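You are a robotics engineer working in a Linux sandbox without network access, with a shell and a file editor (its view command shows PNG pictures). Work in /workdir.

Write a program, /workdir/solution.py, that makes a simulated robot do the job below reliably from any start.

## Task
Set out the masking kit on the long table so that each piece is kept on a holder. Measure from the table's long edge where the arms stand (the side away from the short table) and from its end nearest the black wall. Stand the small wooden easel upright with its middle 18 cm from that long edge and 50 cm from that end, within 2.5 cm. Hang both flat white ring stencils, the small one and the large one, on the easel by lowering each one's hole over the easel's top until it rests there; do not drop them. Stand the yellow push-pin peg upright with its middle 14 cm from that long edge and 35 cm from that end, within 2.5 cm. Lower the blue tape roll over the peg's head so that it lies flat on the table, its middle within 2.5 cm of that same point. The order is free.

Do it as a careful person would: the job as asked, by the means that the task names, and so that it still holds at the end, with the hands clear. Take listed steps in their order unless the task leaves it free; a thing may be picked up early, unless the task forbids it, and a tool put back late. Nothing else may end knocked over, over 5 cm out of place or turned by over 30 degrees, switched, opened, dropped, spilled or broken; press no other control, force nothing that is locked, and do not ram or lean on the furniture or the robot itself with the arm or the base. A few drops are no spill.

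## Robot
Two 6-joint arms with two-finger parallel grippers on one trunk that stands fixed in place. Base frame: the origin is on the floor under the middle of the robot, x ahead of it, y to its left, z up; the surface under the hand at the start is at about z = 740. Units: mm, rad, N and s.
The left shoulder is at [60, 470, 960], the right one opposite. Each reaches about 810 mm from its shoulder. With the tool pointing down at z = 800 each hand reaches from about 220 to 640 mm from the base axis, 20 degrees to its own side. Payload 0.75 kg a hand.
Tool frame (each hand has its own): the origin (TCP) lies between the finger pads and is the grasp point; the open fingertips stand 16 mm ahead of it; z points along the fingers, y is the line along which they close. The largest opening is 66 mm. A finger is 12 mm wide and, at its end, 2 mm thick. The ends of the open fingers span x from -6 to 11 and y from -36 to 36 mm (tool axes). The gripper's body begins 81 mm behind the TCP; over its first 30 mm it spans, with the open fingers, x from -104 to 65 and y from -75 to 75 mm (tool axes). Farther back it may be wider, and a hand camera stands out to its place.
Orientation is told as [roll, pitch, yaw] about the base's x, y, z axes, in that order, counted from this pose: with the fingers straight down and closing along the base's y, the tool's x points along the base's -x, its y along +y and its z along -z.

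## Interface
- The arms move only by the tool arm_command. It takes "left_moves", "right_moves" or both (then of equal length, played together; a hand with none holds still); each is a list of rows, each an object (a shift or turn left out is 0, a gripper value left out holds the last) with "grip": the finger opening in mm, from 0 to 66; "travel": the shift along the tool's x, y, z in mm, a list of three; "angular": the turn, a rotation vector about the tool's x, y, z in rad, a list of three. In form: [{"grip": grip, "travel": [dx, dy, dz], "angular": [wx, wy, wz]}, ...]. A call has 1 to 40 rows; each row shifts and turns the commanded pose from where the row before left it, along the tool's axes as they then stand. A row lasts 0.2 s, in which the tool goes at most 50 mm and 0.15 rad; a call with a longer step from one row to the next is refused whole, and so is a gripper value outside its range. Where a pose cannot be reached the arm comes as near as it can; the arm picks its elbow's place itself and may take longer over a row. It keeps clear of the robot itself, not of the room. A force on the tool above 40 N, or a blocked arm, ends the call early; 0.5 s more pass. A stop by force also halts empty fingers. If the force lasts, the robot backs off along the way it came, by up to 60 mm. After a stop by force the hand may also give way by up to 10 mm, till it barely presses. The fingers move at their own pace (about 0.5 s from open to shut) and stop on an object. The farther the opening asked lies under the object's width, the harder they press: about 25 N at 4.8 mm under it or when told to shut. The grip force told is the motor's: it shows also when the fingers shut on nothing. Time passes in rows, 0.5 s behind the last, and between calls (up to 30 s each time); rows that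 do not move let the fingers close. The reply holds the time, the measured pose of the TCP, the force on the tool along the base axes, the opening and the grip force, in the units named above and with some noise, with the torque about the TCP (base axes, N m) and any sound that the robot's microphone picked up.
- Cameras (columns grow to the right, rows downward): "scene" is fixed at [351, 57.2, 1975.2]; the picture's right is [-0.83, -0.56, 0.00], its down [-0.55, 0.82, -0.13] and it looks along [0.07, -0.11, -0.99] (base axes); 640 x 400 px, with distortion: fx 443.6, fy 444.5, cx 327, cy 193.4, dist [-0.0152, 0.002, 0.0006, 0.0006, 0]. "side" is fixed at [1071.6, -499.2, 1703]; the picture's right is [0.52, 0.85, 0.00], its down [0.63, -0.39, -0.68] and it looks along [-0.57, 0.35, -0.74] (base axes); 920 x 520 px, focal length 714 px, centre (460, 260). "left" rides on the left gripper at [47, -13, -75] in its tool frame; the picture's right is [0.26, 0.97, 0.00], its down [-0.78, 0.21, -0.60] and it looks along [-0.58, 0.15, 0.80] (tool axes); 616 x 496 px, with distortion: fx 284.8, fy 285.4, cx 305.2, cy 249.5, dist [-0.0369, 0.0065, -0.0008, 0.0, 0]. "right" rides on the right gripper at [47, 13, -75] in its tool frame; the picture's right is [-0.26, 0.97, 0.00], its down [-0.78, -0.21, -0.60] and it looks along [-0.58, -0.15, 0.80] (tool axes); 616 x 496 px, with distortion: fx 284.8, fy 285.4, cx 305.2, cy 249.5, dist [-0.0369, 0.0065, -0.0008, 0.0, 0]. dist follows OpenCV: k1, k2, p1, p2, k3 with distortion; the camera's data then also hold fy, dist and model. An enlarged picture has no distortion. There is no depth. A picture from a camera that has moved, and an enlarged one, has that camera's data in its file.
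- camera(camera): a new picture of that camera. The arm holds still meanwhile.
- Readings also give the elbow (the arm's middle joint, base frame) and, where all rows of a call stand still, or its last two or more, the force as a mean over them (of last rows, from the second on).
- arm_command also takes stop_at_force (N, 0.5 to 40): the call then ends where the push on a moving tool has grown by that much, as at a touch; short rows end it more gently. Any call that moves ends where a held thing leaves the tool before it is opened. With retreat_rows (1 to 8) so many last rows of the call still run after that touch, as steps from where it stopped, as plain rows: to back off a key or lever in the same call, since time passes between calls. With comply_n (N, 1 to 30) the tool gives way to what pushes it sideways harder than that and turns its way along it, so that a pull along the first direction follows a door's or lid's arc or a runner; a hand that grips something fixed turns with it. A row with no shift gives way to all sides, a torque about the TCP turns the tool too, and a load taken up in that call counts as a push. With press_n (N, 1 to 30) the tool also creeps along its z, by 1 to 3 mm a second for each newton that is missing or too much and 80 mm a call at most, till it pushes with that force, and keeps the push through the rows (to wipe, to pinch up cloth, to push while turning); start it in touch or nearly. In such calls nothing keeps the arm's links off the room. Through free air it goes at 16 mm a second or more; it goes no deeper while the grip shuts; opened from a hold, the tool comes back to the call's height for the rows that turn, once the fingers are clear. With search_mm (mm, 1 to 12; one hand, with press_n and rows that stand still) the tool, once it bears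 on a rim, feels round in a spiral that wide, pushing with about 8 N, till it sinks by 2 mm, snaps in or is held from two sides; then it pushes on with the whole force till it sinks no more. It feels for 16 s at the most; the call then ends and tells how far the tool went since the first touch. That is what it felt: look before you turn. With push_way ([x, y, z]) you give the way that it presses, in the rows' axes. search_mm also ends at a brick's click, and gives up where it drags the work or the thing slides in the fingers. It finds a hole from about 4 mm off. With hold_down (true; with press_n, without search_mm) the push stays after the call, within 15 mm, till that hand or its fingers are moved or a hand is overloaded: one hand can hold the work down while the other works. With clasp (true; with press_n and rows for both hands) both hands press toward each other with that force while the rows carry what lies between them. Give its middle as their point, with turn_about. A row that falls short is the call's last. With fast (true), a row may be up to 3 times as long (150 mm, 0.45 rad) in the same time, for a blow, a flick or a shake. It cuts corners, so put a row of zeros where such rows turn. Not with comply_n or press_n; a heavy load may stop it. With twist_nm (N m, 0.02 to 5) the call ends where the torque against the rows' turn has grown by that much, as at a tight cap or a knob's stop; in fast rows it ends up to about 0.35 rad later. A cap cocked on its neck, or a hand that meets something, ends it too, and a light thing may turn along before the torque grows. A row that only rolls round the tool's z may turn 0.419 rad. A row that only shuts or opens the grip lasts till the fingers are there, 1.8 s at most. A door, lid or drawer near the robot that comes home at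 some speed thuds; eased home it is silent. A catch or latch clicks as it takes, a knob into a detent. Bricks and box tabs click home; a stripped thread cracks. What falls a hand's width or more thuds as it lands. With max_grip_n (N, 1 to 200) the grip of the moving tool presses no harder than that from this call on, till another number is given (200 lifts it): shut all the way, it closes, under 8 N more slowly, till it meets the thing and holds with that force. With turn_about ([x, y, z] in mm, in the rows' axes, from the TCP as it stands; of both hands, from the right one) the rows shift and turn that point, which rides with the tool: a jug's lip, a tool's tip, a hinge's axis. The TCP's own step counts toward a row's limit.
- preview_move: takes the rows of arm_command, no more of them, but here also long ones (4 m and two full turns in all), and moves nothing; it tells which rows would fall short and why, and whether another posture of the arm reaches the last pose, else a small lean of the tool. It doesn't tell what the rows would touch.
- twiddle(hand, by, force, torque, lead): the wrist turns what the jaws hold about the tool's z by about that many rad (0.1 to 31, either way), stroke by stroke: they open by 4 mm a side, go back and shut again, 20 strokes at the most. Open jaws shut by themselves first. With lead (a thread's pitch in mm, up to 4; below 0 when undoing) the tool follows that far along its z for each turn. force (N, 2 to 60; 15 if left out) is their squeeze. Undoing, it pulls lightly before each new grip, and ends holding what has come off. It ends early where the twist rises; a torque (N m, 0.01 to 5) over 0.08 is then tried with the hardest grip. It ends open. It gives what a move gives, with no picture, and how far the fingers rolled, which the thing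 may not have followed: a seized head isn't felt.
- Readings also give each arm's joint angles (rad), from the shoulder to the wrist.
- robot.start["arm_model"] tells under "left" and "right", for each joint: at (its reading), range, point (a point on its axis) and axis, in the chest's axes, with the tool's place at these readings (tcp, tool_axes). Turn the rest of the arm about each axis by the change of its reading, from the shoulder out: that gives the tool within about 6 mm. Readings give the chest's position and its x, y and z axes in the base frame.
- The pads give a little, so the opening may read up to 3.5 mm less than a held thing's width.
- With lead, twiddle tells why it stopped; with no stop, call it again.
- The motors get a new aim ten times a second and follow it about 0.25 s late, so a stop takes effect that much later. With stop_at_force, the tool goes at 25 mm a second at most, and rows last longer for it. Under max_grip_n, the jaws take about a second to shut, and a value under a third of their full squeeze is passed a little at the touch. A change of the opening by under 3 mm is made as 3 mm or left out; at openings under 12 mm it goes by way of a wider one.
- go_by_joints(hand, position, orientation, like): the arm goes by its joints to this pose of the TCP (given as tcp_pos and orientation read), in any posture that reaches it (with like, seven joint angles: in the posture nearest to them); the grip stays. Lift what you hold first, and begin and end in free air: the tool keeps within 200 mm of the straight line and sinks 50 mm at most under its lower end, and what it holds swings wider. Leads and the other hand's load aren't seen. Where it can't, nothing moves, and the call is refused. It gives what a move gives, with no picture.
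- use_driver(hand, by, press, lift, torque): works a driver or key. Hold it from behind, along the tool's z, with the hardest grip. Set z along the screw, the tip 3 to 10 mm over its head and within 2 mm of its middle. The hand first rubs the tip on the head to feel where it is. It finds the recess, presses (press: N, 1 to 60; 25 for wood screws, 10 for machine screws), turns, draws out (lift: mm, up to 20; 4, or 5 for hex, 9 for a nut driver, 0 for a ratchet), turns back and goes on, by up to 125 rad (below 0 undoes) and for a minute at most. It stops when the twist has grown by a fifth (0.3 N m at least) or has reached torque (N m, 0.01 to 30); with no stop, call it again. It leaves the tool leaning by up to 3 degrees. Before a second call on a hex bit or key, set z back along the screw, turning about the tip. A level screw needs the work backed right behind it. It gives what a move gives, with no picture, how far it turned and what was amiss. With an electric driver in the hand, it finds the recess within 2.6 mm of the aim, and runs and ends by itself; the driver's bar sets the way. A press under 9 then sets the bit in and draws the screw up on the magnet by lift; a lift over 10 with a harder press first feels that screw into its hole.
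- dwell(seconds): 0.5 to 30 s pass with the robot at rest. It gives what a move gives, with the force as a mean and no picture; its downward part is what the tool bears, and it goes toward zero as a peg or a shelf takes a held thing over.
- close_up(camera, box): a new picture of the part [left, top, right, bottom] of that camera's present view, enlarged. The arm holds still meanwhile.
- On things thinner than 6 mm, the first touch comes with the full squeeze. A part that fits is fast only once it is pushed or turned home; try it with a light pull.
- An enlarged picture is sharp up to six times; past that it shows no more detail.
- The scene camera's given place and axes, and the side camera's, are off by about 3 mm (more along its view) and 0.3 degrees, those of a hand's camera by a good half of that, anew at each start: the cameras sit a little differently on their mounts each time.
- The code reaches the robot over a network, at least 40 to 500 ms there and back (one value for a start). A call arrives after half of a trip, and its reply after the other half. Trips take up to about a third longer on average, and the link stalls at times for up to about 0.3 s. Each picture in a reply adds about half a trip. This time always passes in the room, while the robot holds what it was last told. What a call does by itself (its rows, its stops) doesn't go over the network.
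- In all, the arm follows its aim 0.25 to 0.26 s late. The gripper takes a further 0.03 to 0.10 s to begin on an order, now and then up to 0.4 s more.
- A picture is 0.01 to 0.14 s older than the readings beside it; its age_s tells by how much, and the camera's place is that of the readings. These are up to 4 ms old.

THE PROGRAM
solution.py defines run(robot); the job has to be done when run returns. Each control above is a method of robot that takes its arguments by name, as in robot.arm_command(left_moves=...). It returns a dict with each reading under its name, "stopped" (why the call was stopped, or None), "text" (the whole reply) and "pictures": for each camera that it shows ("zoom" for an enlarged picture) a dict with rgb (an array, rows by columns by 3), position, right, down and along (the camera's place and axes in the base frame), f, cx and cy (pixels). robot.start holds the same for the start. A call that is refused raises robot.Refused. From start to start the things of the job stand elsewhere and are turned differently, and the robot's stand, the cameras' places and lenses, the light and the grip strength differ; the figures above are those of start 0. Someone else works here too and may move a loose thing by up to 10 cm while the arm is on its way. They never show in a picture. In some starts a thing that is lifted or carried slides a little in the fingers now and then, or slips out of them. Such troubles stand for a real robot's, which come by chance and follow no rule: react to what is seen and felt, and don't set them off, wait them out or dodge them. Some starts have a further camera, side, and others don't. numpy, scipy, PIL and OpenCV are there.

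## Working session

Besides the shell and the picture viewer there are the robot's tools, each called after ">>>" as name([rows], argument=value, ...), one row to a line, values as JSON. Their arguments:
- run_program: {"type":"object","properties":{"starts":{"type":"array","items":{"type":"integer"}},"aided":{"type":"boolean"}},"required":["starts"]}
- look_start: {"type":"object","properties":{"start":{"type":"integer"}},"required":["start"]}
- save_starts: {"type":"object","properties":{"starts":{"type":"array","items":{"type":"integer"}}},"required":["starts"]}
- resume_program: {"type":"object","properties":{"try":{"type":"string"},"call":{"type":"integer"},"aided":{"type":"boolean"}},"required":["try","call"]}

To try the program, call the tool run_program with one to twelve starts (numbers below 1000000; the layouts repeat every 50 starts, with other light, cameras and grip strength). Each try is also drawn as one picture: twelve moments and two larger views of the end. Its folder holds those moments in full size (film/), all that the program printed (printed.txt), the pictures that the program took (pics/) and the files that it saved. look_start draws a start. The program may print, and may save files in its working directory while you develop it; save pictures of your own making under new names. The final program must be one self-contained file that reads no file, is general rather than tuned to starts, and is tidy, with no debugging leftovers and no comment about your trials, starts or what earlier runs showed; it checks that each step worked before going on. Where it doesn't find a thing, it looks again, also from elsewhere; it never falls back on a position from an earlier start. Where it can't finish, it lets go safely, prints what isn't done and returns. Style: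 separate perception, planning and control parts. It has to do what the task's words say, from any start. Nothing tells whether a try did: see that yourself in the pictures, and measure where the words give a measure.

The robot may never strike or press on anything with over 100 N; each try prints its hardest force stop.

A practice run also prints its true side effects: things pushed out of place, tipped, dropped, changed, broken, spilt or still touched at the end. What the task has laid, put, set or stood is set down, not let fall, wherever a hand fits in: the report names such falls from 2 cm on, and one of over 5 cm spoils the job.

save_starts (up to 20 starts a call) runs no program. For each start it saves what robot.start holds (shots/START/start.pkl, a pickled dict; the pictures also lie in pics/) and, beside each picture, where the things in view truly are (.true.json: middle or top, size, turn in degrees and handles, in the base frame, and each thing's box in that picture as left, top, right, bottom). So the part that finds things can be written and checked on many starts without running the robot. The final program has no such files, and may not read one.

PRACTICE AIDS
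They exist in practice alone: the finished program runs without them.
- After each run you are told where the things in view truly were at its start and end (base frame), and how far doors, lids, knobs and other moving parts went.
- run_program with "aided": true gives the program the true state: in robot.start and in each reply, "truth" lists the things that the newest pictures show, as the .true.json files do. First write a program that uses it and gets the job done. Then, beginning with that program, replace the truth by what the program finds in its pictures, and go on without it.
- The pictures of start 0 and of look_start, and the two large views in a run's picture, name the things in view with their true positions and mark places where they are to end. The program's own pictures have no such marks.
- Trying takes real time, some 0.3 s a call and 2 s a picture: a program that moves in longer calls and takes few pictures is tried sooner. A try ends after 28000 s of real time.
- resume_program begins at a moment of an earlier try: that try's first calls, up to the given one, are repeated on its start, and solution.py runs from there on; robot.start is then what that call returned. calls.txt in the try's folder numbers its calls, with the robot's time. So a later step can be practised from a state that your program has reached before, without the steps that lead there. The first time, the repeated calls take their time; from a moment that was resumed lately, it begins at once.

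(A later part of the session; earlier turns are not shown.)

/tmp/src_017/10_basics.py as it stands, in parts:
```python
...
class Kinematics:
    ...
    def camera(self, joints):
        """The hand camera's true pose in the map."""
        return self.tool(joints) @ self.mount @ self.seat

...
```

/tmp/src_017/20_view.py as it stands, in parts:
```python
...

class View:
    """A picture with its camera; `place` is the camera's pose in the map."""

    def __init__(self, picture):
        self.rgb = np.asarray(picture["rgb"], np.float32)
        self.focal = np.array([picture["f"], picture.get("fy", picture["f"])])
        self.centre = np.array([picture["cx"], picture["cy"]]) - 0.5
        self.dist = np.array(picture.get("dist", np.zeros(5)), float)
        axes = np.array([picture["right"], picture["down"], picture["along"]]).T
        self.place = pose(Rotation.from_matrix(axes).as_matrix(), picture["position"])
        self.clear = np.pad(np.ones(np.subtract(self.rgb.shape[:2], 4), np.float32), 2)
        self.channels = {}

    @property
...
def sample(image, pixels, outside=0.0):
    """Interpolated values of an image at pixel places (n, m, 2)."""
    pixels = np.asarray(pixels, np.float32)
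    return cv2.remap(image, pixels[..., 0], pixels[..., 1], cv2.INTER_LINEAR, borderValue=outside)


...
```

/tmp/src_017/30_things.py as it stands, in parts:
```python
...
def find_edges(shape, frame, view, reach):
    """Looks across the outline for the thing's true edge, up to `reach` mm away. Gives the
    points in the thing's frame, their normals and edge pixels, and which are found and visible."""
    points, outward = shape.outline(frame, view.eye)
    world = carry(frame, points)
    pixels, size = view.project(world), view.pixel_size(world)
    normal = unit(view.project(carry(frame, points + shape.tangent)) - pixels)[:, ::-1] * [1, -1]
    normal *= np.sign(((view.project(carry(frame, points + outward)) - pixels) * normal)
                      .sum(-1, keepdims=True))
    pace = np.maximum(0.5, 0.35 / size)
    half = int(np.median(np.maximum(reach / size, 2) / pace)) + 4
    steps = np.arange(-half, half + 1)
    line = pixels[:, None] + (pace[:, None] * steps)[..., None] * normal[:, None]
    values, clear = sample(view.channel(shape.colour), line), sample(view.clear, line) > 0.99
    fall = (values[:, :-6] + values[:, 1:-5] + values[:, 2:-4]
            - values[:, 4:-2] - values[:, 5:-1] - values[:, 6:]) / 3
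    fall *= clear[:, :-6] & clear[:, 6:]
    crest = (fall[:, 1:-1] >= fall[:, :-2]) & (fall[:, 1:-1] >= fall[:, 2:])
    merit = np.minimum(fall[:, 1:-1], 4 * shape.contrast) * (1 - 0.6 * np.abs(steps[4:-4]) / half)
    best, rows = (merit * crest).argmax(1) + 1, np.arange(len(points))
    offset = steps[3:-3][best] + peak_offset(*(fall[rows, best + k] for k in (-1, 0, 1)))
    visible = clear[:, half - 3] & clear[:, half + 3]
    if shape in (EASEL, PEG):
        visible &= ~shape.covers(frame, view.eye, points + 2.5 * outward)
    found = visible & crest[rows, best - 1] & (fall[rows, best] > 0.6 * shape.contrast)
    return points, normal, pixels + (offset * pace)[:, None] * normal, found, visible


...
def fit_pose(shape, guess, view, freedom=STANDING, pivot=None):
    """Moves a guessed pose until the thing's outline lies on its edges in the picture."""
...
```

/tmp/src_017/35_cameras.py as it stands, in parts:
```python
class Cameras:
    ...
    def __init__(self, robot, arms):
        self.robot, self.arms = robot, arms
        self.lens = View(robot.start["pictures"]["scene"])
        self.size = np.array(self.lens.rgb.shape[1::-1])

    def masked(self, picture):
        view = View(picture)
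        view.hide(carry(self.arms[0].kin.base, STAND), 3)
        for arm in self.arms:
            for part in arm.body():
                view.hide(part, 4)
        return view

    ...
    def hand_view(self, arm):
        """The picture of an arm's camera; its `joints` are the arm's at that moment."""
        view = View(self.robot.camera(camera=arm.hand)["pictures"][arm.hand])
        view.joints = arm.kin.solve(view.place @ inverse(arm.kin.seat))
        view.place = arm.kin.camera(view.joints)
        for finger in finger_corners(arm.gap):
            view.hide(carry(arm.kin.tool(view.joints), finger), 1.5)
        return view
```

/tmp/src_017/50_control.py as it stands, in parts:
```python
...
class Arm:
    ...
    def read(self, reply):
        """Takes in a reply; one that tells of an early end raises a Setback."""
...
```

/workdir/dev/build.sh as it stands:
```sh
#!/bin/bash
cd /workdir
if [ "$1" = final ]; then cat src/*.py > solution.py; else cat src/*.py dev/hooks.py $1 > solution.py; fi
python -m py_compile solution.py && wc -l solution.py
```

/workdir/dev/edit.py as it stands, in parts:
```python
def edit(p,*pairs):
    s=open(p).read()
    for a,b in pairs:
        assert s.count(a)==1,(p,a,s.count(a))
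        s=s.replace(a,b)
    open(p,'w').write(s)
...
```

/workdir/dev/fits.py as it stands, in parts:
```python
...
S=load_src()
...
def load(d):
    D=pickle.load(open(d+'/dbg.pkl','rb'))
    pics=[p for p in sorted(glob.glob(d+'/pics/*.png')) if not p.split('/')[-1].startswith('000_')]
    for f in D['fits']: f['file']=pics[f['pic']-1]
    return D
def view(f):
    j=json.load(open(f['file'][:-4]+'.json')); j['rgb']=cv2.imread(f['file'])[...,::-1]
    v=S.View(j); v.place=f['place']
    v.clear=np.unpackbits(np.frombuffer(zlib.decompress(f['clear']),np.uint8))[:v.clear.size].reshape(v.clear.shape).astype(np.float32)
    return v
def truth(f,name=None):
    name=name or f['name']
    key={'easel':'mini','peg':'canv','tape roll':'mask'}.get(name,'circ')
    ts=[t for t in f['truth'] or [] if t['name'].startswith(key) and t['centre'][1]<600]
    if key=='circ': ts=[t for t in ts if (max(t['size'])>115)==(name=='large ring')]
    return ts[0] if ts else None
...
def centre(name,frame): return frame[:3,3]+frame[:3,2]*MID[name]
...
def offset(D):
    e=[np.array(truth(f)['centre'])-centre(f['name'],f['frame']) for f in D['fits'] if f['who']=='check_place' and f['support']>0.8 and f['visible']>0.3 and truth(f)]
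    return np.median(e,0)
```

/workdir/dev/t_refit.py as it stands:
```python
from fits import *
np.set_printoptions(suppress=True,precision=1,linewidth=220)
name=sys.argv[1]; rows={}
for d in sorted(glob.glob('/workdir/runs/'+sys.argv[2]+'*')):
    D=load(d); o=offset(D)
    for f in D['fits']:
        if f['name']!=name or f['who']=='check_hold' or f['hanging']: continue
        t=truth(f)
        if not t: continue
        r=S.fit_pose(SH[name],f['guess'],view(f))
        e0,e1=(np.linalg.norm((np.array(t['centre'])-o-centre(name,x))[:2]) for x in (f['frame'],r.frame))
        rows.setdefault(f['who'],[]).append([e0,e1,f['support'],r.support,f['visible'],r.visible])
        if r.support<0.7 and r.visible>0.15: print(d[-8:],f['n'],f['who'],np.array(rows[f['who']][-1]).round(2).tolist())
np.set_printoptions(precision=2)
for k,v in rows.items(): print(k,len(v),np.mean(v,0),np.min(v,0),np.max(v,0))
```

>>> save_starts(starts=[1120,1121,1122,1123,1124,1125,1126,1127,1128,1129,1150,1151,1152,1153,1154,1155,1156,1157,1158,1159])

```text
shots/1120: start.pkl, pics/000_scene.true.json, pics/000_right.true.json, pics/000_left.true.json, pics/000_side.true.json
shots/1121: start.pkl, pics/000_scene.true.json, pics/000_right.true.json, pics/000_left.true.json, pics/000_side.true.json
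shots/1122: start.pkl, pics/000_scene.true.json, pics/000_right.true.json, pics/000_left.true.json, pics/000_side.true.json
shots/1123: start.pkl, pics/000_scene.true.json, pics/000_right.true.json, pics/000_left.true.json, pics/000_side.true.json
shots/1124: start.pkl, pics/000_scene.true.json, pics/000_right.true.json, pics/000_left.true.json, pics/000_side.true.json
shots/1125: start.pkl, pics/000_scene.true.json, pics/000_right.true.json, pics/000_left.true.json, pics/000_side.true.json
shots/1126: start.pkl, pics/000_scene.true.json, pics/000_right.true.json, pics/000_left.true.json, pics/000_side.true.json
shots/1127: start.pkl, pics/000_scene.true.json, pics/000_right.true.json, pics/000_left.true.json, pics/000_side.true.json
shots/1128: start.pkl, pics/000_scene.true.json, pics/000_right.true.json, pics/000_left.true.json, pics/000_side.true.json
shots/1129: start.pkl, pics/000_scene.true.json, pics/000_right.true.json, pics/000_left.true.json, pics/000_side.true.json
shots/1150: start.pkl, pics/000_scene.true.json, pics/000_right.true.json, pics/000_left.true.json, pics/000_side.true.json
shots/1151: start.pkl, pics/000_scene.true.json, pics/000_right.true.json, pics/000_left.true.json, pics/000_side.true.json
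shots/1152: start.pkl, pics/000_scene.true.json, pics/000_right.true.json, pics/000_left.true.json, pics/000_side.true.json
shots/1153: start.pkl, pics/000_scene.true.json, pics/000_right.true.json, pics/000_left.true.json, pics/000_side.true.json
shots/1154: start.pkl, pics/000_scene.true.json, pics/000_right.true.json, pics/000_left.true.json, pics/000_side.true.json
shots/1155: start.pkl, pics/000_scene.true.json, pics/000_right.true.json, pics/000_left.true.json, pics/000_side.true.json
shots/1156: start.pkl, pics/000_scene.true.json, pics/000_right.true.json, pics/000_left.true.json, pics/000_side.true.json
shots/1157: start.pkl, pics/000_scene.true.json, pics/000_right.true.json, pics/000_left.true.json, pics/000_side.true.json
shots/1158: start.pkl, pics/000_scene.true.json, pics/000_right.true.json, pics/000_left.true.json, pics/000_side.true.json
shots/1159: start.pkl, pics/000_scene.true.json, pics/000_right.true.json, pics/000_left.true.json, pics/000_side.true.json
```

>>> save_starts(starts=[1160,1161,1162,1163,1164,1165,1166,1167,1168,1169,1170,1171,1172,1173,1174,1175,1176,1177,1178,1179])

```text
shots/1160: start.pkl, pics/000_scene.true.json, pics/000_right.true.json, pics/000_left.true.json, pics/000_side.true.json
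shots/1161: start.pkl, pics/000_scene.true.json, pics/000_right.true.json, pics/000_left.true.json, pics/000_side.true.json
shots/1162: start.pkl, pics/000_scene.true.json, pics/000_right.true.json, pics/000_left.true.json, pics/000_side.true.json
shots/1163: start.pkl, pics/000_scene.true.json, pics/000_right.true.json, pics/000_left.true.json, pics/000_side.true.json
shots/1164: start.pkl, pics/000_scene.true.json, pics/000_right.true.json, pics/000_left.true.json, pics/000_side.true.json
shots/1165: start.pkl, pics/000_scene.true.json, pics/000_right.true.json, pics/000_left.true.json, pics/000_side.true.json
shots/1166: start.pkl, pics/000_scene.true.json, pics/000_right.true.json, pics/000_left.true.json, pics/000_side.true.json
shots/1167: start.pkl, pics/000_scene.true.json, pics/000_right.true.json, pics/000_left.true.json, pics/000_side.true.json
shots/1168: start.pkl, pics/000_scene.true.json, pics/000_right.true.json, pics/000_left.true.json, pics/000_side.true.json
shots/1169: start.pkl, pics/000_scene.true.json, pics/000_right.true.json, pics/000_left.true.json, pics/000_side.true.json
shots/1170: start.pkl, pics/000_scene.true.json, pics/000_right.true.json, pics/000_left.true.json, pics/000_side.true.json
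shots/1171: start.pkl, pics/000_scene.true.json, pics/000_right.true.json, pics/000_left.true.json, pics/000_side.true.json
shots/1172: start.pkl, pics/000_scene.true.json, pics/000_right.true.json, pics/000_left.true.json, pics/000_side.true.json
shots/1173: start.pkl, pics/000_scene.true.json, pics/000_right.true.json, pics/000_left.true.json, pics/000_side.true.json
shots/1174: start.pkl, pics/000_scene.true.json, pics/000_right.true.json, pics/000_left.true.json, pics/000_side.true.json
shots/1175: start.pkl, pics/000_scene.true.json, pics/000_right.true.json, pics/000_left.true.json, pics/000_side.true.json
shots/1176: start.pkl, pics/000_scene.true.json, pics/000_right.true.json, pics/000_left.true.json, pics/000_side.true.json
shots/1177: start.pkl, pics/000_scene.true.json, pics/000_right.true.json, pics/000_left.true.json, pics/000_side.true.json
shots/1178: start.pkl, pics/000_scene.true.json, pics/000_right.true.json, pics/000_left.true.json, pics/000_side.true.json
shots/1179: start.pkl, pics/000_scene.true.json, pics/000_right.true.json, pics/000_left.true.json, pics/000_side.true.json
```

```bash
cd /workdir/dev; python t_cast2.py | head -24
```

```text
scene 189
   r-b [('1076', -0.17), ('1072', -0.11), ('1171', -0.09), ('1114', -0.09), ('1120', 0.04), ('1122', 0.13), ('10', 0.15), ('66', 0.15), ('59', 0.27)]
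   g-b [('1171', -0.04), ('1076', -0.03), ('1114', -0.03), ('1165', -0.03), ('29', 0.05), ('1053', 0.11), ('268', 0.12), ('18', 0.12), ('59', 0.14)]
   med [('1170', 89.0), ('59', 94.0), ('1052', 99.0), ('302', 99.0), ('1069', 139.0), ('1001', 178.0), ('64', 180.0), ('1014', 181.0), ('1106', 182.0)]
   sat [('1170', 0.0), ('59', 0.0), ('1052', 0.0), ('302', 0.0), ('1105', 0.0), ('1122', 0.06), ('64', 0.07), ('561', 0.07), ('1014', 0.1)]
   lap [('1052', 2.0), ('1118', 2.0), ('66', 2.0), ('1156', 2.0), ('20', 3.0), ('1059', 6.0), ('510', 6.0), ('1162', 6.0), ('1106', 6.0)]
side 189
   r-b [('455', -0.19), ('1156', -0.11), ('77', -0.11), ('1065', -0.09), ('665', 0.04), ('1120', 0.18), ('268', 0.19), ('1101', 0.2), ('206', 0.25)]
   g-b [('77', -0.06), ('455', -0.04), ('1156', -0.04), ('561', -0.03), ('1129', 0.05), ('1122', 0.12), ('1101', 0.13), ('206', 0.13), ('268', 0.15)]
   med [('404', 47.0), ('77', 54.0), ('1001', 62.0), ('70', 67.0), ('1', 135.0), ('1106', 172.0), ('1151', 176.0), ('62', 181.0), ('64', 181.0)]
   sat [('404', 0.0), ('9', 0.0), ('1029', 0.0), ('1171', 0.0), ('1169', 0.0), ('8', 0.09), ('1155', 0.11), ('64', 0.11), ('1018', 0.19)]
   lap [('0', 2.0), ('1174', 2.0), ('1124', 2.0), ('3', 2.0), ('17', 4.0), ('54', 7.0), ('1123', 7.0), ('1014', 7.0), ('1003', 7.0)]
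left 189
   r-b [('1165', -0.12), ('1171', -0.11), ('54', -0.11), ('1152', -0.1), ('1114', 0.04), ('1110', 0.18), ('1053', 0.19), ('59', 0.19), ('64', 0.21)]
   g-b [('1165', -0.07), ('1171', -0.03), ('1056', -0.03), ('1156', -0.03), ('1103', 0.05), ('1154', 0.12), ('18', 0.13), ('1069', 0.13), ('1053', 0.13)]
   med [('55', 108.0), ('1176', 108.0), ('4', 113.0), ('1057', 115.0), ('1178', 150.0), ('1079', 202.0), ('1006', 215.0), ('1151', 219.0), ('1058', 227.0)]
   sat [('55', 0.0), ('1176', 0.0), ('4', 0.0), ('1057', 0.0), ('1171', 0.0), ('5', 0.16), ('70', 0.22), ('1151', 0.31), ('1058', 0.34)]
   lap [('55', 2.0), ('302', 2.0), ('1113', 2.0), ('825', 2.0), ('19', 3.0), ('1021', 6.0), ('455', 6.0), ('77', 6.0), ('54', 6.0)]
right 189
   r-b [('353', -0.8), ('1050', -0.18), ('1109', -0.13), ('1076', -0.13), ('1022', 0.04), ('1', 0.17), ('69', 0.17), ('1110', 0.17), ('1154', 0.2)]
   g-b [('353', -0.25), ('1050', -0.05), ('1165', -0.04), ('1026', -0.04), ('1015', 0.04), ('18', 0.11), ('1027', 0.12), ('1053', 0.12), ('1154', 0.15)]
   med [('1118', 95.0), ('67', 100.0), ('4', 100.0), ('1127', 101.0), ('1167', 136.0), ('64', 171.0), ('1168', 172.0), ('1157', 174.0), ('26', 177.0)]
   sat [('1118', 0.0), ('67', 0.0), ('4', 0.0), ('1127', 0.0), ('1009', 0.0), ('1168', 0.13), ('1072', 0.13), ('1153', 0.14), ('26', 0.17)]
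   lap [('1118', 2.0), ('67', 2.0), ('4', 2.0), ('58', 2.0), ('1016', 3.0), ('1170', 6.0), ('14', 6.0), ('1004', 6.0), ('1007', 6.0)]
```

```bash
cd /workdir; python - <<'E'
import cv2,numpy as np
a=[cv2.resize(cv2.imread(f'shots/{s}/pics/000_left.png'),(616,496)) for s in (1058,1151,1006)]
b=[cv2.resize(cv2.imread(f'shots/{s}/pics/000_scene.png'),(616,385)) for s in (1014,1106,1170)]
cv2.imwrite('viz/a.png',np.vstack([np.hstack(a),np.hstack(b)]))
E
```

```text
(no output)
```

View /workdir/viz/a.png

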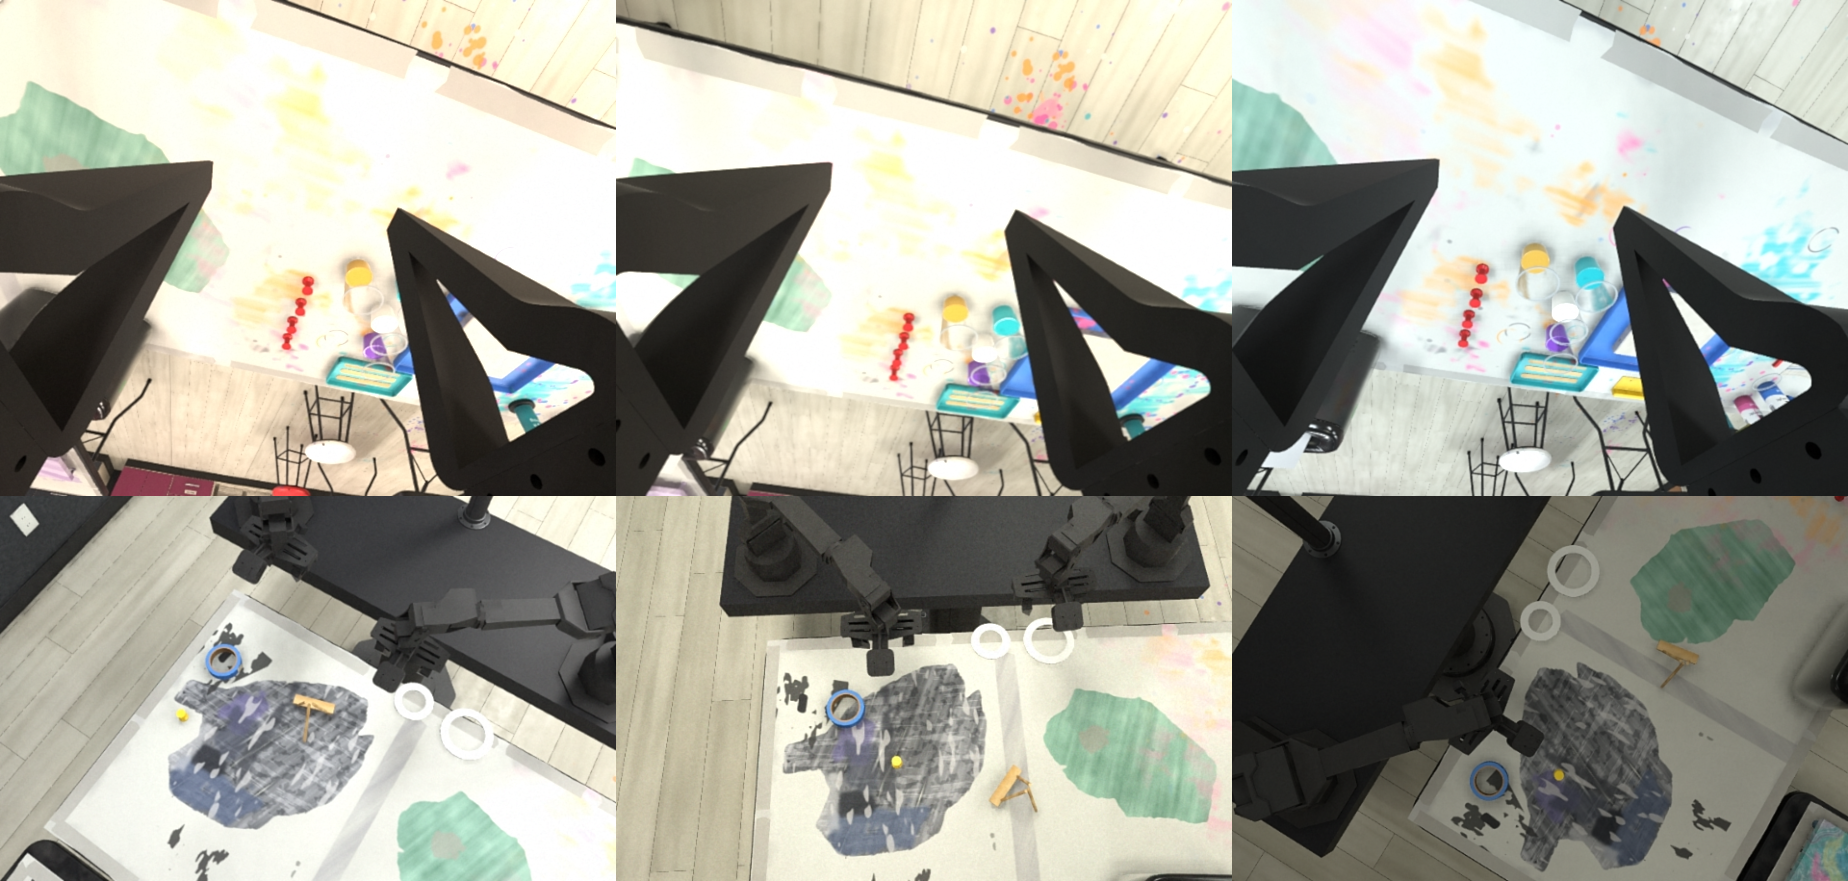

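```bash
cd /workdir; python - <<'E'
exec(open('dev/edit.py').read())
edit('src/20_view.py',('''class View:
    """A picture with its camera; `place` is the camera's pose in the map."""

    def __init__(self, picture):
        self.rgb = np.asarray(picture["rgb"], np.float32)
''','''def white_balance(picture):
    """The gains of red, green and blue under which a camera shows the room as grey on the whole."""
    rgb = np.asarray(picture["rgb"], np.float32).reshape(-1, 3)
    rgb = rgb[(rgb.mean(1) > 30) & (rgb.max(1) < 250)] + 1
    return np.median(rgb.mean(1, keepdims=True) / rgb, axis=0)


class View:
    """A picture with its camera; `place` is the camera's pose in the map."""

    def __init__(self, picture, gains=1.0):
        rgb = np.asarray(picture["rgb"], np.float32)
        self.rgb, self.glare = rgb * gains, (rgb.mean(-1) > 245).astype(np.float32)
'''))
edit('src/30_things.py',('''    return points, normal, pixels + (offset''','''    visible &= found | (sample(view.glare, line)[:, half + 3] < 0.5)
    return points, normal, pixels + (offset'''))
edit('src/35_cameras.py',('''        self.size = np.array(self.lens.rgb.shape[1::-1])
''','''        self.size = np.array(self.lens.rgb.shape[1::-1])
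        self.gains = {name: white_balance(picture)
                      for name, picture in robot.start["pictures"].items()}
'''),('''        view = View(picture)
''','''        view = View(picture, self.gains["scene"])
'''),('''        view = View(self.robot.camera(camera=arm.hand)["pictures"][arm.hand])
''','''        view = View(self.robot.camera(camera=arm.hand)["pictures"][arm.hand], self.gains[arm.hand])
'''))
edit('dev/fits.py',('''    v=S.View(j); v.place''','''    cam=f['file'].split('_')[-1][:-4].replace('zoom','scene'); key=f['file'].rsplit('/',1)[0]+'/000_'+cam+'.png'
    if key not in GAINS: GAINS[key]=S.white_balance({'rgb':cv2.imread(key)[...,::-1]})
    v=S.View(j,GAINS[key]); v.place'''),('def view(f):','GAINS={}\ndef view(f):'))
E
cd dev; cat > t_yellow.py <<'E'
from fits import *
np.set_printoptions(suppress=True,precision=2,linewidth=220)
items=[]
for d in sorted(sum((glob.glob('/workdir/runs/'+a+'*') for a in sys.argv[1:]),[])):
    D=load(d); o=offset(D)
    for f in D['fits']:
        if f['name']!='peg' or f['visible']<0.3 or f['who']!='check_place': continue
        t=truth(f)
        if not t or np.linalg.norm(np.array(t['centre'])-o-centre('peg',f['guess']))>8: continue
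        items.append((d[-8:],f,np.array(t['centre'])-o))
res={}
for d,f,t in items:
    v=view(f)
    for lo,hi,off in ((0.4,1.0,12),(0.25,0.85,12),(0.15,0.75,12),(0.3,0.9,5),(0.2,0.8,5)):
        r,g,b=np.moveaxis(np.log(cv2.GaussianBlur(v.rgb,(0,0),0.7)+off),-1,0)
        v.channels['yellow']=np.clip(np.minimum(r,g)-b,lo,hi)
        s=S.fit_pose(S.PEG,f['guess'],v)
        res.setdefault((lo,hi,off),[]).append([s.support,s.misfit,np.linalg.norm((t-centre('peg',s.frame))[:2]),f['support']])
for k,v in res.items():
    v=np.array(v); print(k,len(v),'sup',np.percentile(v[:,0],[0,1,5,25]),'mis',v[:,1].mean().round(3),'err',np.percentile(v[:,2],[50,95,100]),'old',np.percentile(v[:,3],[0,1,5,25]))
E
python t_yellow.py 010 011 012 016 017
```

```text
(0.4, 1.0, 12) 276 sup [0.22 0.32 0.79 0.98] mis 0.331 err [ 1.11  5.94 21.62] old [0.25 0.27 0.75 1.  ]
(0.25, 0.85, 12) 276 sup [0.22 0.3  0.8  1.  ] mis 0.399 err [ 1.11  4.72 19.83] old [0.25 0.27 0.75 1.  ]
(0.15, 0.75, 12) 276 sup [0.21 0.4  0.66 0.93] mis 0.492 err [ 1.18  4.45 18.61] old [0.25 0.27 0.75 1.  ]
(0.3, 0.9, 5) 276 sup [0.17 0.3  0.8  1.  ] mis 0.401 err [ 1.11  4.74 19.93] old [0.25 0.27 0.75 1.  ]
(0.2, 0.8, 5) 276 sup [0.26 0.39 0.66 0.94] mis 0.484 err [ 1.18  4.58 19.06] old [0.25 0.27 0.75 1.  ]
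```

```bash
cd /workdir/dev; python t_refit.py peg 017_start353; python t_refit.py "tape roll" 017_start353;  python t_refit.py "large ring" 013_start70; cd ..; dev/build.sh
```

```text
confirm 7 [2.11 2.11 1.   1.   0.85 0.85] [1.88 1.87 1.   1.   0.85 0.85] [2.34 2.34 1.   1.   0.85 0.85]
watch 15 [1.33 1.32 1.   0.99 0.85 0.85] [0.87 0.86 1.   0.88 0.85 0.85] [2.89 2.97 1.   1.   0.85 0.85]
check_place 6 [3.58 2.66 0.63 1.   0.77 0.78] [2.68 2.47 0.27 1.   0.39 0.41] [4.53 2.9  0.89 1.   0.85 0.85]
slide 4 [2.79 2.76 0.8  1.   0.37 0.41] [2.44 2.63 0.79 1.   0.36 0.39] [3.55 3.13 0.8  1.   0.38 0.41]
confirm 7 [2.11 2.11 0.99 0.99 1.   1.  ] [1.99 1.99 0.97 0.97 1.   1.  ] [2.24 2.24 1.   1.   1.   1.  ]
watch 12 [2.02 2.03 1.   1.   1.   1.  ] [1.84 1.84 0.99 0.99 1.   1.  ] [2.2 2.2 1.  1.  1.  1. ]
check_place 8 [2.9  2.9  0.98 0.96 0.73 0.73] [2.68 2.67 0.93 0.88 0.51 0.51] [3.04 3.04 1.   1.   1.   1.  ]
confirm 6 [1. 1. 1. 1. 1. 1.] [0.99 0.99 1.   1.   1.   1.  ] [1. 1. 1. 1. 1. 1.]
watch 16 [2.16 2.16 0.98 0.98 0.93 0.93] [1.83 1.83 0.98 0.98 0.65 0.65] [3.35 3.35 1.   1.   1.   1.  ]
check_place 4 [0.52 0.52 0.97 0.97 0.67 0.67] [0.03 0.03 0.95 0.95 0.49 0.49] [0.94 0.94 0.98 0.98 0.89 0.89]
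1696 solution.py
```

>>> run_program(starts=[1058,1151,1014,1170,1006,1001,1106,353], aided=true)

```text
start 1058: the program ran to its end; ended at 275 s after 229 calls; force stops 0; side effects: none; picture: runs/024_start1058/film.png
truly, at the start (base frame, mm): mini easel middle [610.0, 96.0, 810.0], turned -51.0 degrees; long table far end top [605.0, 55.0, 740.0], turned -90.0 degrees; circle stencil middle [260.0, 161.0, 742.0], turned 180.0 degrees; circle stencil middle [265.0, 310.0, 742.0], turned 180.0 degrees; canvas riser middle [531.0, -138.0, 755.0], turned -167.0 degrees; masking tape roll middle [322.0, -198.0, 752.0], turned 68.0 degrees; paint cup middle [560.0, 900.0, 783.0], turned -25.0 degrees
truly, at the end (base frame, mm): mini easel middle [409.0, 98.0, 810.0], turned -16.0 degrees; long table far end top [605.0, 55.0, 740.0], turned -90.0 degrees; circle stencil middle [408.0, 93.0, 818.0], turned -133.0 degrees; circle stencil middle [409.0, 96.0, 775.0], turned -70.0 degrees; canvas riser middle [362.0, -61.0, 755.0], turned -150.0 degrees; masking tape roll middle [368.0, -62.0, 752.0], turned 39.0 degrees
Done.

start 1151: the program ran to its end; ended at 267 s after 217 calls; force stops 0; side effects: none; picture: runs/024_start1151/film.png
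truly, at the start (base frame, mm): mini easel middle [606.0, 125.0, 810.0], turned -159.0 degrees; long table far end top [705.0, 5.0, 740.0], turned -90.0 degrees; circle stencil middle [360.0, 111.0, 742.0], turned 180.0 degrees; circle stencil middle [365.0, 260.0, 742.0], turned 180.0 degrees; canvas riser middle [552.0, -265.0, 755.0], turned -111.0 degrees; masking tape roll middle [412.0, -369.0, 752.0], turned -47.0 degrees
truly, at the end (base frame, mm): mini easel middle [509.0, 35.0, 810.0], turned -164.0 degrees; long table far end top [705.0, 5.0, 740.0], turned -90.0 degrees; circle stencil middle [506.0, 42.0, 818.0], turned -145.0 degrees; circle stencil middle [508.0, 36.0, 775.0], turned 132.0 degrees; canvas riser middle [466.0, -115.0, 755.0], turned -82.0 degrees; masking tape roll middle [461.0, -116.0, 752.0], turned 13.0 degrees
Done.

start 1014: the program ran to its end; ended at 255 s after 225 calls; force stops 0; side effects: none; picture: runs/024_start1014/film.png
truly, at the start (base frame, mm): mini easel middle [497.0, -78.0, 810.0], turned -73.0 degrees; long table far end top [655.0, 5.0, 740.0], turned -90.0 degrees; circle stencil middle [310.0, 111.0, 742.0], turned 180.0 degrees; circle stencil middle [315.0, 260.0, 742.0], turned 180.0 degrees; canvas riser middle [650.0, -350.0, 755.0], turned 114.0 degrees; masking tape roll middle [478.0, -350.0, 752.0], turned 93.0 degrees
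truly, at the end (base frame, mm): mini easel middle [454.0, 41.0, 810.0], turned -59.0 degrees; long table far end top [655.0, 5.0, 740.0], turned -90.0 degrees; circle stencil middle [450.0, 40.0, 818.0], turned -162.0 degrees; circle stencil middle [454.0, 39.0, 775.0], turned -124.0 degrees; canvas riser middle [417.0, -112.0, 755.0], turned 144.0 degrees; masking tape roll middle [412.0, -110.0, 752.0], turned 114.0 degrees
Done.

start 1170: the program ran to its end; ended at 250 s after 222 calls; force stops 0; side effects: none; picture: runs/024_start1170/film.png
truly, at the start (base frame, mm): mini easel middle [638.0, 172.0, 810.0], turned -171.0 degrees; long table far end top [655.0, 5.0, 740.0], turned -90.0 degrees; circle stencil middle [310.0, 111.0, 742.0], turned 180.0 degrees; circle stencil middle [315.0, 260.0, 742.0], turned 180.0 degrees; canvas riser middle [539.0, -184.0, 755.0], turned -128.0 degrees; masking tape roll middle [404.0, -281.0, 752.0], turned -30.0 degrees; paint cup middle [610.0, 850.0, 783.0], turned -25.0 degrees
truly, at the end (base frame, mm): mini easel middle [455.0, 38.0, 810.0], turned 150.0 degrees; long table far end top [655.0, 5.0, 740.0], turned -90.0 degrees; circle stencil middle [455.0, 41.0, 817.0], turned 147.0 degrees; circle stencil middle [456.0, 38.0, 775.0], turned 109.0 degrees; canvas riser middle [416.0, -115.0, 755.0], turned -113.0 degrees; masking tape roll middle [415.0, -111.0, 752.0], turned 21.0 degrees
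Done.

start 1006: the program ran to its end; ended at 343 s after 250 calls; force stops 0; side effects: none; picture: runs/024_start1006/film.png
truly, at the start (base frame, mm): mini easel middle [657.0, 91.0, 810.0], turned -39.0 degrees; long table far end top [605.0, -45.0, 740.0], turned -90.0 degrees; circle stencil middle [260.0, 61.0, 742.0], turned 180.0 degrees; circle stencil middle [265.0, 210.0, 742.0], turned 180.0 degrees; canvas riser middle [564.0, -184.0, 755.0], turned 69.0 degrees; masking tape roll middle [428.0, -304.0, 752.0], turned -98.0 degrees; paint cup middle [560.0, 800.0, 783.0], turned -25.0 degrees; paint cup middle [560.0, 900.0, 783.0], turned 75.0 degrees; canvas riser middle [620.0, 721.0, 755.0], turned 180.0 degrees
truly, at the end (base frame, mm): mini easel middle [406.0, -11.0, 810.0], turned -44.0 degrees; long table far end top [605.0, -45.0, 740.0], turned -90.0 degrees; circle stencil middle [400.0, -16.0, 817.0], turned 118.0 degrees; circle stencil middle [406.0, -12.0, 775.0], turned -107.0 degrees; canvas riser middle [366.0, -156.0, 755.0], turned 98.0 degrees; masking tape roll middle [367.0, -163.0, 752.0], turned -101.0 degrees; paint cup middle [560.0, 800.0, 783.0], turned -25.0 degrees
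Setback: the peg is no longer where it was.
Done.

start 1001: the program ran to its end; ended at 320 s after 253 calls; force stops 0; side effects: none; picture: runs/024_start1001/film.png
truly, at the start (base frame, mm): mini easel middle [606.0, 125.0, 810.0], turned -159.0 degrees; long table far end top [705.0, 5.0, 740.0], turned -90.0 degrees; circle stencil middle [360.0, 111.0, 742.0], turned 180.0 degrees; circle stencil middle [365.0, 260.0, 742.0], turned 180.0 degrees; canvas riser middle [552.0, -265.0, 755.0], turned -111.0 degrees; masking tape roll middle [412.0, -369.0, 752.0], turned -47.0 degrees; paint cup middle [660.0, 850.0, 783.0], turned -25.0 degrees
truly, at the end (base frame, mm): mini easel middle [507.0, 29.0, 810.0], turned 165.0 degrees; long table far end top [705.0, 5.0, 740.0], turned -90.0 degrees; circle stencil middle [510.0, 37.0, 818.0], turned 180.0 degrees; circle stencil middle [508.0, 30.0, 775.0], turned -148.0 degrees; canvas riser middle [466.0, -112.0, 755.0], turned -81.0 degrees; masking tape roll middle [465.0, -114.0, 752.0], turned -46.0 degrees
Setback: there is no way to carry the large ring.
Done.

start 1106: the program ran to its end; ended at 420 s after 365 calls; force stops 0; side effects: none; picture: runs/024_start1106/film.png
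truly, at the start (base frame, mm): mini easel middle [657.0, 92.0, 810.0], turned -39.0 degrees; long table far end top [605.0, -45.0, 740.0], turned -90.0 degrees; circle stencil middle [260.0, 61.0, 742.0], turned 180.0 degrees; circle stencil middle [265.0, 210.0, 742.0], turned 180.0 degrees; canvas riser middle [564.0, -184.0, 755.0], turned 69.0 degrees; masking tape roll middle [428.0, -304.0, 752.0], turned -98.0 degrees
truly, at the end (base frame, mm): mini easel middle [414.0, -14.0, 810.0], turned -75.0 degrees; long table far end top [605.0, -45.0, 740.0], turned -90.0 degrees; circle stencil middle [407.0, -16.0, 819.0], turned 105.0 degrees; circle stencil middle [414.0, -15.0, 775.0], turned -106.0 degrees; canvas riser middle [365.0, -162.0, 755.0], turned 69.0 degrees; masking tape roll middle [370.0, -162.0, 752.0], turned -97.0 degrees; paint cup middle [560.0, 800.0, 783.0], turned -25.0 degrees
Done.

start 353: the program ran to its end; ended at 469 s after 276 calls; force stops 0; side effects: none; picture: runs/024_start353/film.png
truly, at the start (base frame, mm): mini easel middle [529.0, -37.0, 810.0], turned -158.0 degrees; long table far end top [655.0, 5.0, 740.0], turned -90.0 degrees; circle stencil middle [310.0, 111.0, 742.0], turned 180.0 degrees; circle stencil middle [315.0, 260.0, 742.0], turned 180.0 degrees; canvas riser middle [416.0, -272.0, 755.0], turned 0.0 degrees; masking tape roll middle [510.0, -366.0, 752.0], turned -122.0 degrees
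truly, at the end (base frame, mm): mini easel middle [463.0, 30.0, 810.0], turned -135.0 degrees; long table far end top [655.0, 5.0, 740.0], turned -90.0 degrees; circle stencil middle [458.0, 35.0, 819.0], turned 153.0 degrees; circle stencil middle [462.0, 31.0, 775.0], turned -160.0 degrees; canvas riser middle [416.0, -107.0, 755.0], turned 0.0 degrees; masking tape roll middle [416.0, -111.0, 752.0], turned -58.0 degrees
Setback: the small ring is no longer where it was.
Done.
```

```bash
cd /workdir; python dev/stats.py 024; grep -E "PLAN|PUT|SETBACK|CORNER|STOPPED|REFUSED|TEXT|SURVEY|^      [a-z]" runs/024_start1106/log.txt | cut -c1-160 | tail -42; grep -B22 -A12 SETBACK runs/024_start1001/log.txt | grep -v picture | cut -c1-200
```

```text
024_start1001 ea fall  2 t 1 mv 2 | pe fall  0 t 0 mv 0 | ta fall  1 t 1 mv 1 | la fall  9 t 8/ 8 push  3 et0 | sm fall  2 t16/16 push  1 et0
024_start1006 ea fall  1 t 1 mv 0 | pe fall  2 t 0 mv 0 | ta fall  1 t 0 mv 1 | la fall  9 t24/24 push  2 et0 | sm fall  7 t16/16 push  2 et0
024_start1014 ea fall  1 t 1 mv 0 | pe fall  0 t 0 mv 0 | ta fall  0 t 0 mv 0 | la fall  9 t24/24 push  1 et0 | sm fall  3 t24/24 push  3 et0
024_start1058 ea fall  1 t 1 mv 0 | pe fall  0 t 1 mv 1 | ta fall  0 t 0 mv 1 | la fall 10 t15/16 push  1 et1 | sm fall  5 t23/24 push  0 et0
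024_start1106 ea fall  1 t 0 mv 1 | pe fall  0 t 1 mv 0 | ta fall  0 t 1 mv 0 | la fall 10 t24/24 push  2 et0 | sm fall  1 t16/16 push  1 et0
024_start1151 ea fall  0 t 0 mv 0 | pe fall  1 t 0 mv 0 | ta fall  0 t 0 mv 0 | la fall  6 t 8/ 8 push  0 et0 | sm fall  4 t16/16 push  1 et0
024_start1170 ea fall  0 t 0 mv 0 | pe fall  0 t 0 mv 0 | ta fall  0 t 0 mv 0 | la fall  8 t25/24 push  0 et0 | sm fall  5 t24/24 push  2 et0
024_start353  ea fall  3 t 0 mv 4 | pe fall  0 t 1 mv 0 | ta fall  0 t 0 mv 0 | la fall  6 t 9/ 8 push  2 et0 | sm fall  0 t 0/ 0 push  0 et0 | sm fall  2 t15/16 push  2 et0
      easel: [602.5 171.3   0.1] yaw -40 tilt 0.1 
      peg: [ 564.9 -187.2   -0.2] yaw -0 tilt 0.0
[  84.8] PLAN easel  ('left', 6.6, 0.5, 'lean 35', '[602.5 171.3   0.1] yaw -40 tilt 0.1')
[ 118.3] PUT easel [407. -13.   0.] yaw -75 tilt 0.0
[ 155.8] SURVEY 
      small ring: [259.4  61.7   0.2] yaw 0 tilt 0.2 
      large ring: [264.  210.9   0.3] yaw 0 tilt 0.2 
      tape roll: [ 428.9 -304.5    0.3] yaw -0 tilt 0.0 
      easel: [411.7 -12.6   0.1] yaw -75 tilt 0.1 
      peg: [ 565.1 -183.8   -0.3] yaw 0 tilt 0.0
[ 155.8] PLAN peg  ('right', 22, 0.3, 'lean 20', '[ 565.1 -183.8   -0.3] yaw 0 tilt 0.0')
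[ 193.7] PUT peg [ 367. -163.    0.] yaw 0 tilt 0.0
[ 231.7] SURVEY 
      small ring: [259.4  61.7   0.2] yaw 0 tilt 0.2 
      large ring: [264.  210.9   0.2] yaw 0 tilt 0.1 
      tape roll: [ 428.9 -304.5    0.3] yaw -0 tilt 0.0 
      easel: [411.8 -12.6   0.1] yaw -75 tilt 0.1 
      peg: [ 365.9 -163.4   -0.4] yaw 0 tilt 0.1
[ 231.7] PLAN tape roll  ('right', 13.0, 0.0, 'lean 0', '[ 428.9 -304.5    0.3] yaw 15 tilt 0.0')
[ 274.4] PUT tape roll [ 369.7 -162.5    0. ] yaw 15 tilt 0.0
[ 311.7] SURVEY 
      small ring: [259.4  61.7   0.2] yaw 0 tilt 0.2 
      large ring: [264.  210.9   0.2] yaw 0 tilt 0.1 
      tape roll: [ 370.7 -161.8    0.3] yaw 15 tilt 0.0 
      easel: [411.8 -12.6   0.1] yaw -75 tilt 0.1 
      peg: [ 366.2 -164.6   -0.2] yaw 0 tilt 0.1
[ 311.7] PLAN large ring  ('left', 20.0, 1.0, 'lean 15', '[264.  210.9   0.2] yaw -15 tilt 0.1')
[ 357.3] PUT large ring [411.8 -11.1  40.2] yaw 60 tilt 24.0
[ 360.0] SURVEY 
      small ring: [259.4  61.7   0.3] yaw 0 tilt 0.2 
      large ring: [415.8 -16.2  40.6] yaw 0 tilt 9.3 
      tape roll: [ 370.8 -161.7    0.3] yaw 15 tilt 0.0 
      peg: [ 365.4 -162.5   -0.1] yaw 0 tilt 0.1 
      easel: [413.6 -14.6   0. ] yaw -73 tilt 0.2
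[ 360.0] PLAN small ring  ('right', 20.0, 0.0, 'lean 0', '[259.4  61.7   0.3] yaw -90 tilt 0.2')
[ 405.6] PUT small ring [407.6 -16.1  78.8] yaw -165 tilt 16.0
[ 408.7] SURVEY 
      small ring: [407.5 -14.7  77.1] yaw 0 tilt 11.5 
      large ring: [417.1 -15.5  43. ] yaw -0 tilt 8.6 
      tape roll: [ 370.8 -161.7    0.3] yaw 15 tilt 0.0 
      peg: [ 365.4 -162.5   -0.1] yaw 0 tilt 0.1 
      easel: [414.3 -13.5   0. ] yaw -73 tilt 0.1
[ 190.7]   fit#89 large ring sup 0.98 vis 0.53 mis 0.31 [354.7 265.4   0.3] yaw 165 tilt 0.1 d [-1.5 -0.1  0.3] rot [ 0.  -0.1  0. ] check_place
[ 190.7]     truth mini e[506, 31, 810] y165.0 t0 circle[360, 111, 742] y180.0 t0 circle[369, 260, 742] y-178.0 t0 canvas[466, -112, 755] y-81.0 t0 maskin[465, -114, 752] y-46.0 t0
[ 192.0]   left set_grip at [305.5 277.8  17.6] err [ 1.6 -0.3  0.3] 0.5deg gap 16.6 gf 32.7 F [6.1, -0.3, 0.3] bend 2.12
[ 192.0]     truth mini e[506, 31, 810] y165.0 t0 circle[360, 111, 742] y180.0 t0 circle[371, 261, 766] y-178.0 t0 canvas[466, -112, 755] y-81.0 t0 maskin[465, -114, 752] y-46.0 t0
[ 194.3]   left follow at [307.8 277.9  40.9] err [ 2.3  0.1 -1.8] 0.6deg gap 16.6 gf 33.4 F [9.0, -3.1, -12.0] bend 2.12
[ 194.3]   fit#90 large ring sup 0.38 vis 0.27 mis 1.24 [359.1 286.3  24.8] yaw 166 tilt 1.2 d [-2.7 21.9  0.2] rot [0. 0. 0.] check_hold
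[ 194.3]   fit#91 small ring sup 0.99 vis 0.98 mis 0.29 [350.7 114.5   0.1] yaw 0 tilt 0.2 d [-1.   0.5 -0. ] rot [-0. -0. -0.] watch
[ 194.3]   fit#92 tape roll sup 1.00 vis 1.00 mis 0.32 [ 457.  -111.3   -0.1] yaw -120 tilt 0.0 d [ 0.4  0.2 -0. ] rot [-0. -0. -0.] watch
[ 194.3]   fit#93 peg sup 0.80 vis 0.83 mis 0.73 [ 454.9 -109.3   -0.1] yaw -0 tilt 0.2 d [-2.7  0.1 -0. ] rot [-0.  0.  0.] watch
[ 194.3]   fit#94 easel sup 0.94 vis 0.78 mis 0.42 [498.9  33.9   0.1] yaw 164 tilt 0.2 d [0.4 0.2 0. ] rot [-0.   0.  -0.4] watch
[ 194.3]     truth mini e[506, 31, 810] y165.0 t0 circle[360, 111, 742] y180.0 t0 circle[439, 137, 879] y-162.0 t4 canvas[466, -112, 755] y-81.0 t0 maskin[465, -114, 752] y-46.0 t0
[ 199.9]   left follow at [376.2 138.6 150.4] err [-0.7 -0.7 -2. ] 0.3deg gap 16.6 gf 33.0 F [5.2, -2.8, -6.3] bend 1.69
[ 199.9]   fit#95 large ring sup 0.68 vis 0.23 mis 1.08 [426.3 160.4 137.4] yaw -179 tilt 4.6 d [-6.6 20.5 -0.3] rot [ 0. -0.  0.] check_hold
[ 199.9]   fit#96 small ring sup 0.98 vis 0.53 mis 0.27 [350.2 114.6   0.2] yaw 0 tilt 0.2 d [-1.5  0.6  0. ] rot [-0.  0.  0.] watch
[ 199.9]   fit#97 tape roll sup 1.00 vis 1.00 mis 0.32 [ 457.  -111.3   -0.1] yaw -120 tilt 0.0 d [ 0.4  0.2 -0. ] rot [-0. -0. -0.] watch
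[ 199.9]   fit#98 peg sup 0.78 vis 0.83 mis 0.73 [ 454.9 -109.3   -0.1] yaw -0 tilt 0.2 d [-2.7  0.  -0. ] rot [ 0.  0. -0.] watch
[ 199.9]   fit#99 easel sup 0.93 vis 0.78 mis 0.42 [498.9  33.9   0.1] yaw 164 tilt 0.2 d [0.4 0.1 0. ] rot [-0.   0.  -0.4] watch
[ 199.9] SETBACK there is no way to carry the large ring
[ 199.9]     truth mini e[506, 31, 810] y165.0 t0 circle[360, 111, 742] y180.0 t0 circle[366, 261, 742] y-178.0 t0 canvas[466, -112, 755] y-81.0 t0 maskin[465, -114, 752] y-46.0 t0
[ 208.6]   left retrace at [302.5 278.   17.4] err [-3.   0.1 -0.2] 0.2deg gap 16.6 gf 32.6 F [-3.0, 0.6, 12.5] bend 2.13
[ 210.4]   left set_grip at [300.9 278.2  17.6] err [-4.6  0.4 -0.1] 0.4deg gap 24.5 gf 0.0 F [-1.4, 5.0, 6.1] bend 2.13
[ 216.8]   left withdraw at [343.3 292.5 257. ] err [-2.1  0.8 -2.1] 0.4deg gap 25.6 gf 0.0 F [11.8, -2.4, -0.5] bend 2.15
[ 219.2]   fit#100 small ring sup 1.00 vis 1.00 mis 0.17 [351.7 114.    0.1] yaw 0 tilt 0.2 d [-0.   0.   0.1] rot [-0.   0.2  0. ] confirm
[ 219.2]   fit#101 large ring sup 0.98 vis 1.00 mis 0.19 [357.8 264.    0.1] yaw 0 tilt 0.2 d [0.7 0.9 0.1] rot [0.  0.2 0. ] confirm
[ 219.2]   fit#102 tape roll sup 0.97 vis 1.00 mis 0.14 [ 456.6 -111.6   -0.1] yaw -120 tilt 0.0 d [-0.  -0.  -0.1] rot [ 0.  0. -0.] confirm
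[ 219.2]   fit#103 peg sup 1.00 vis 0.85 mis 0.34 [ 457.7 -109.4   -0.1] yaw -0 tilt 0.1 d [ 0.   0.  -0.1] rot [-0.   0.1  0. ] confirm
```

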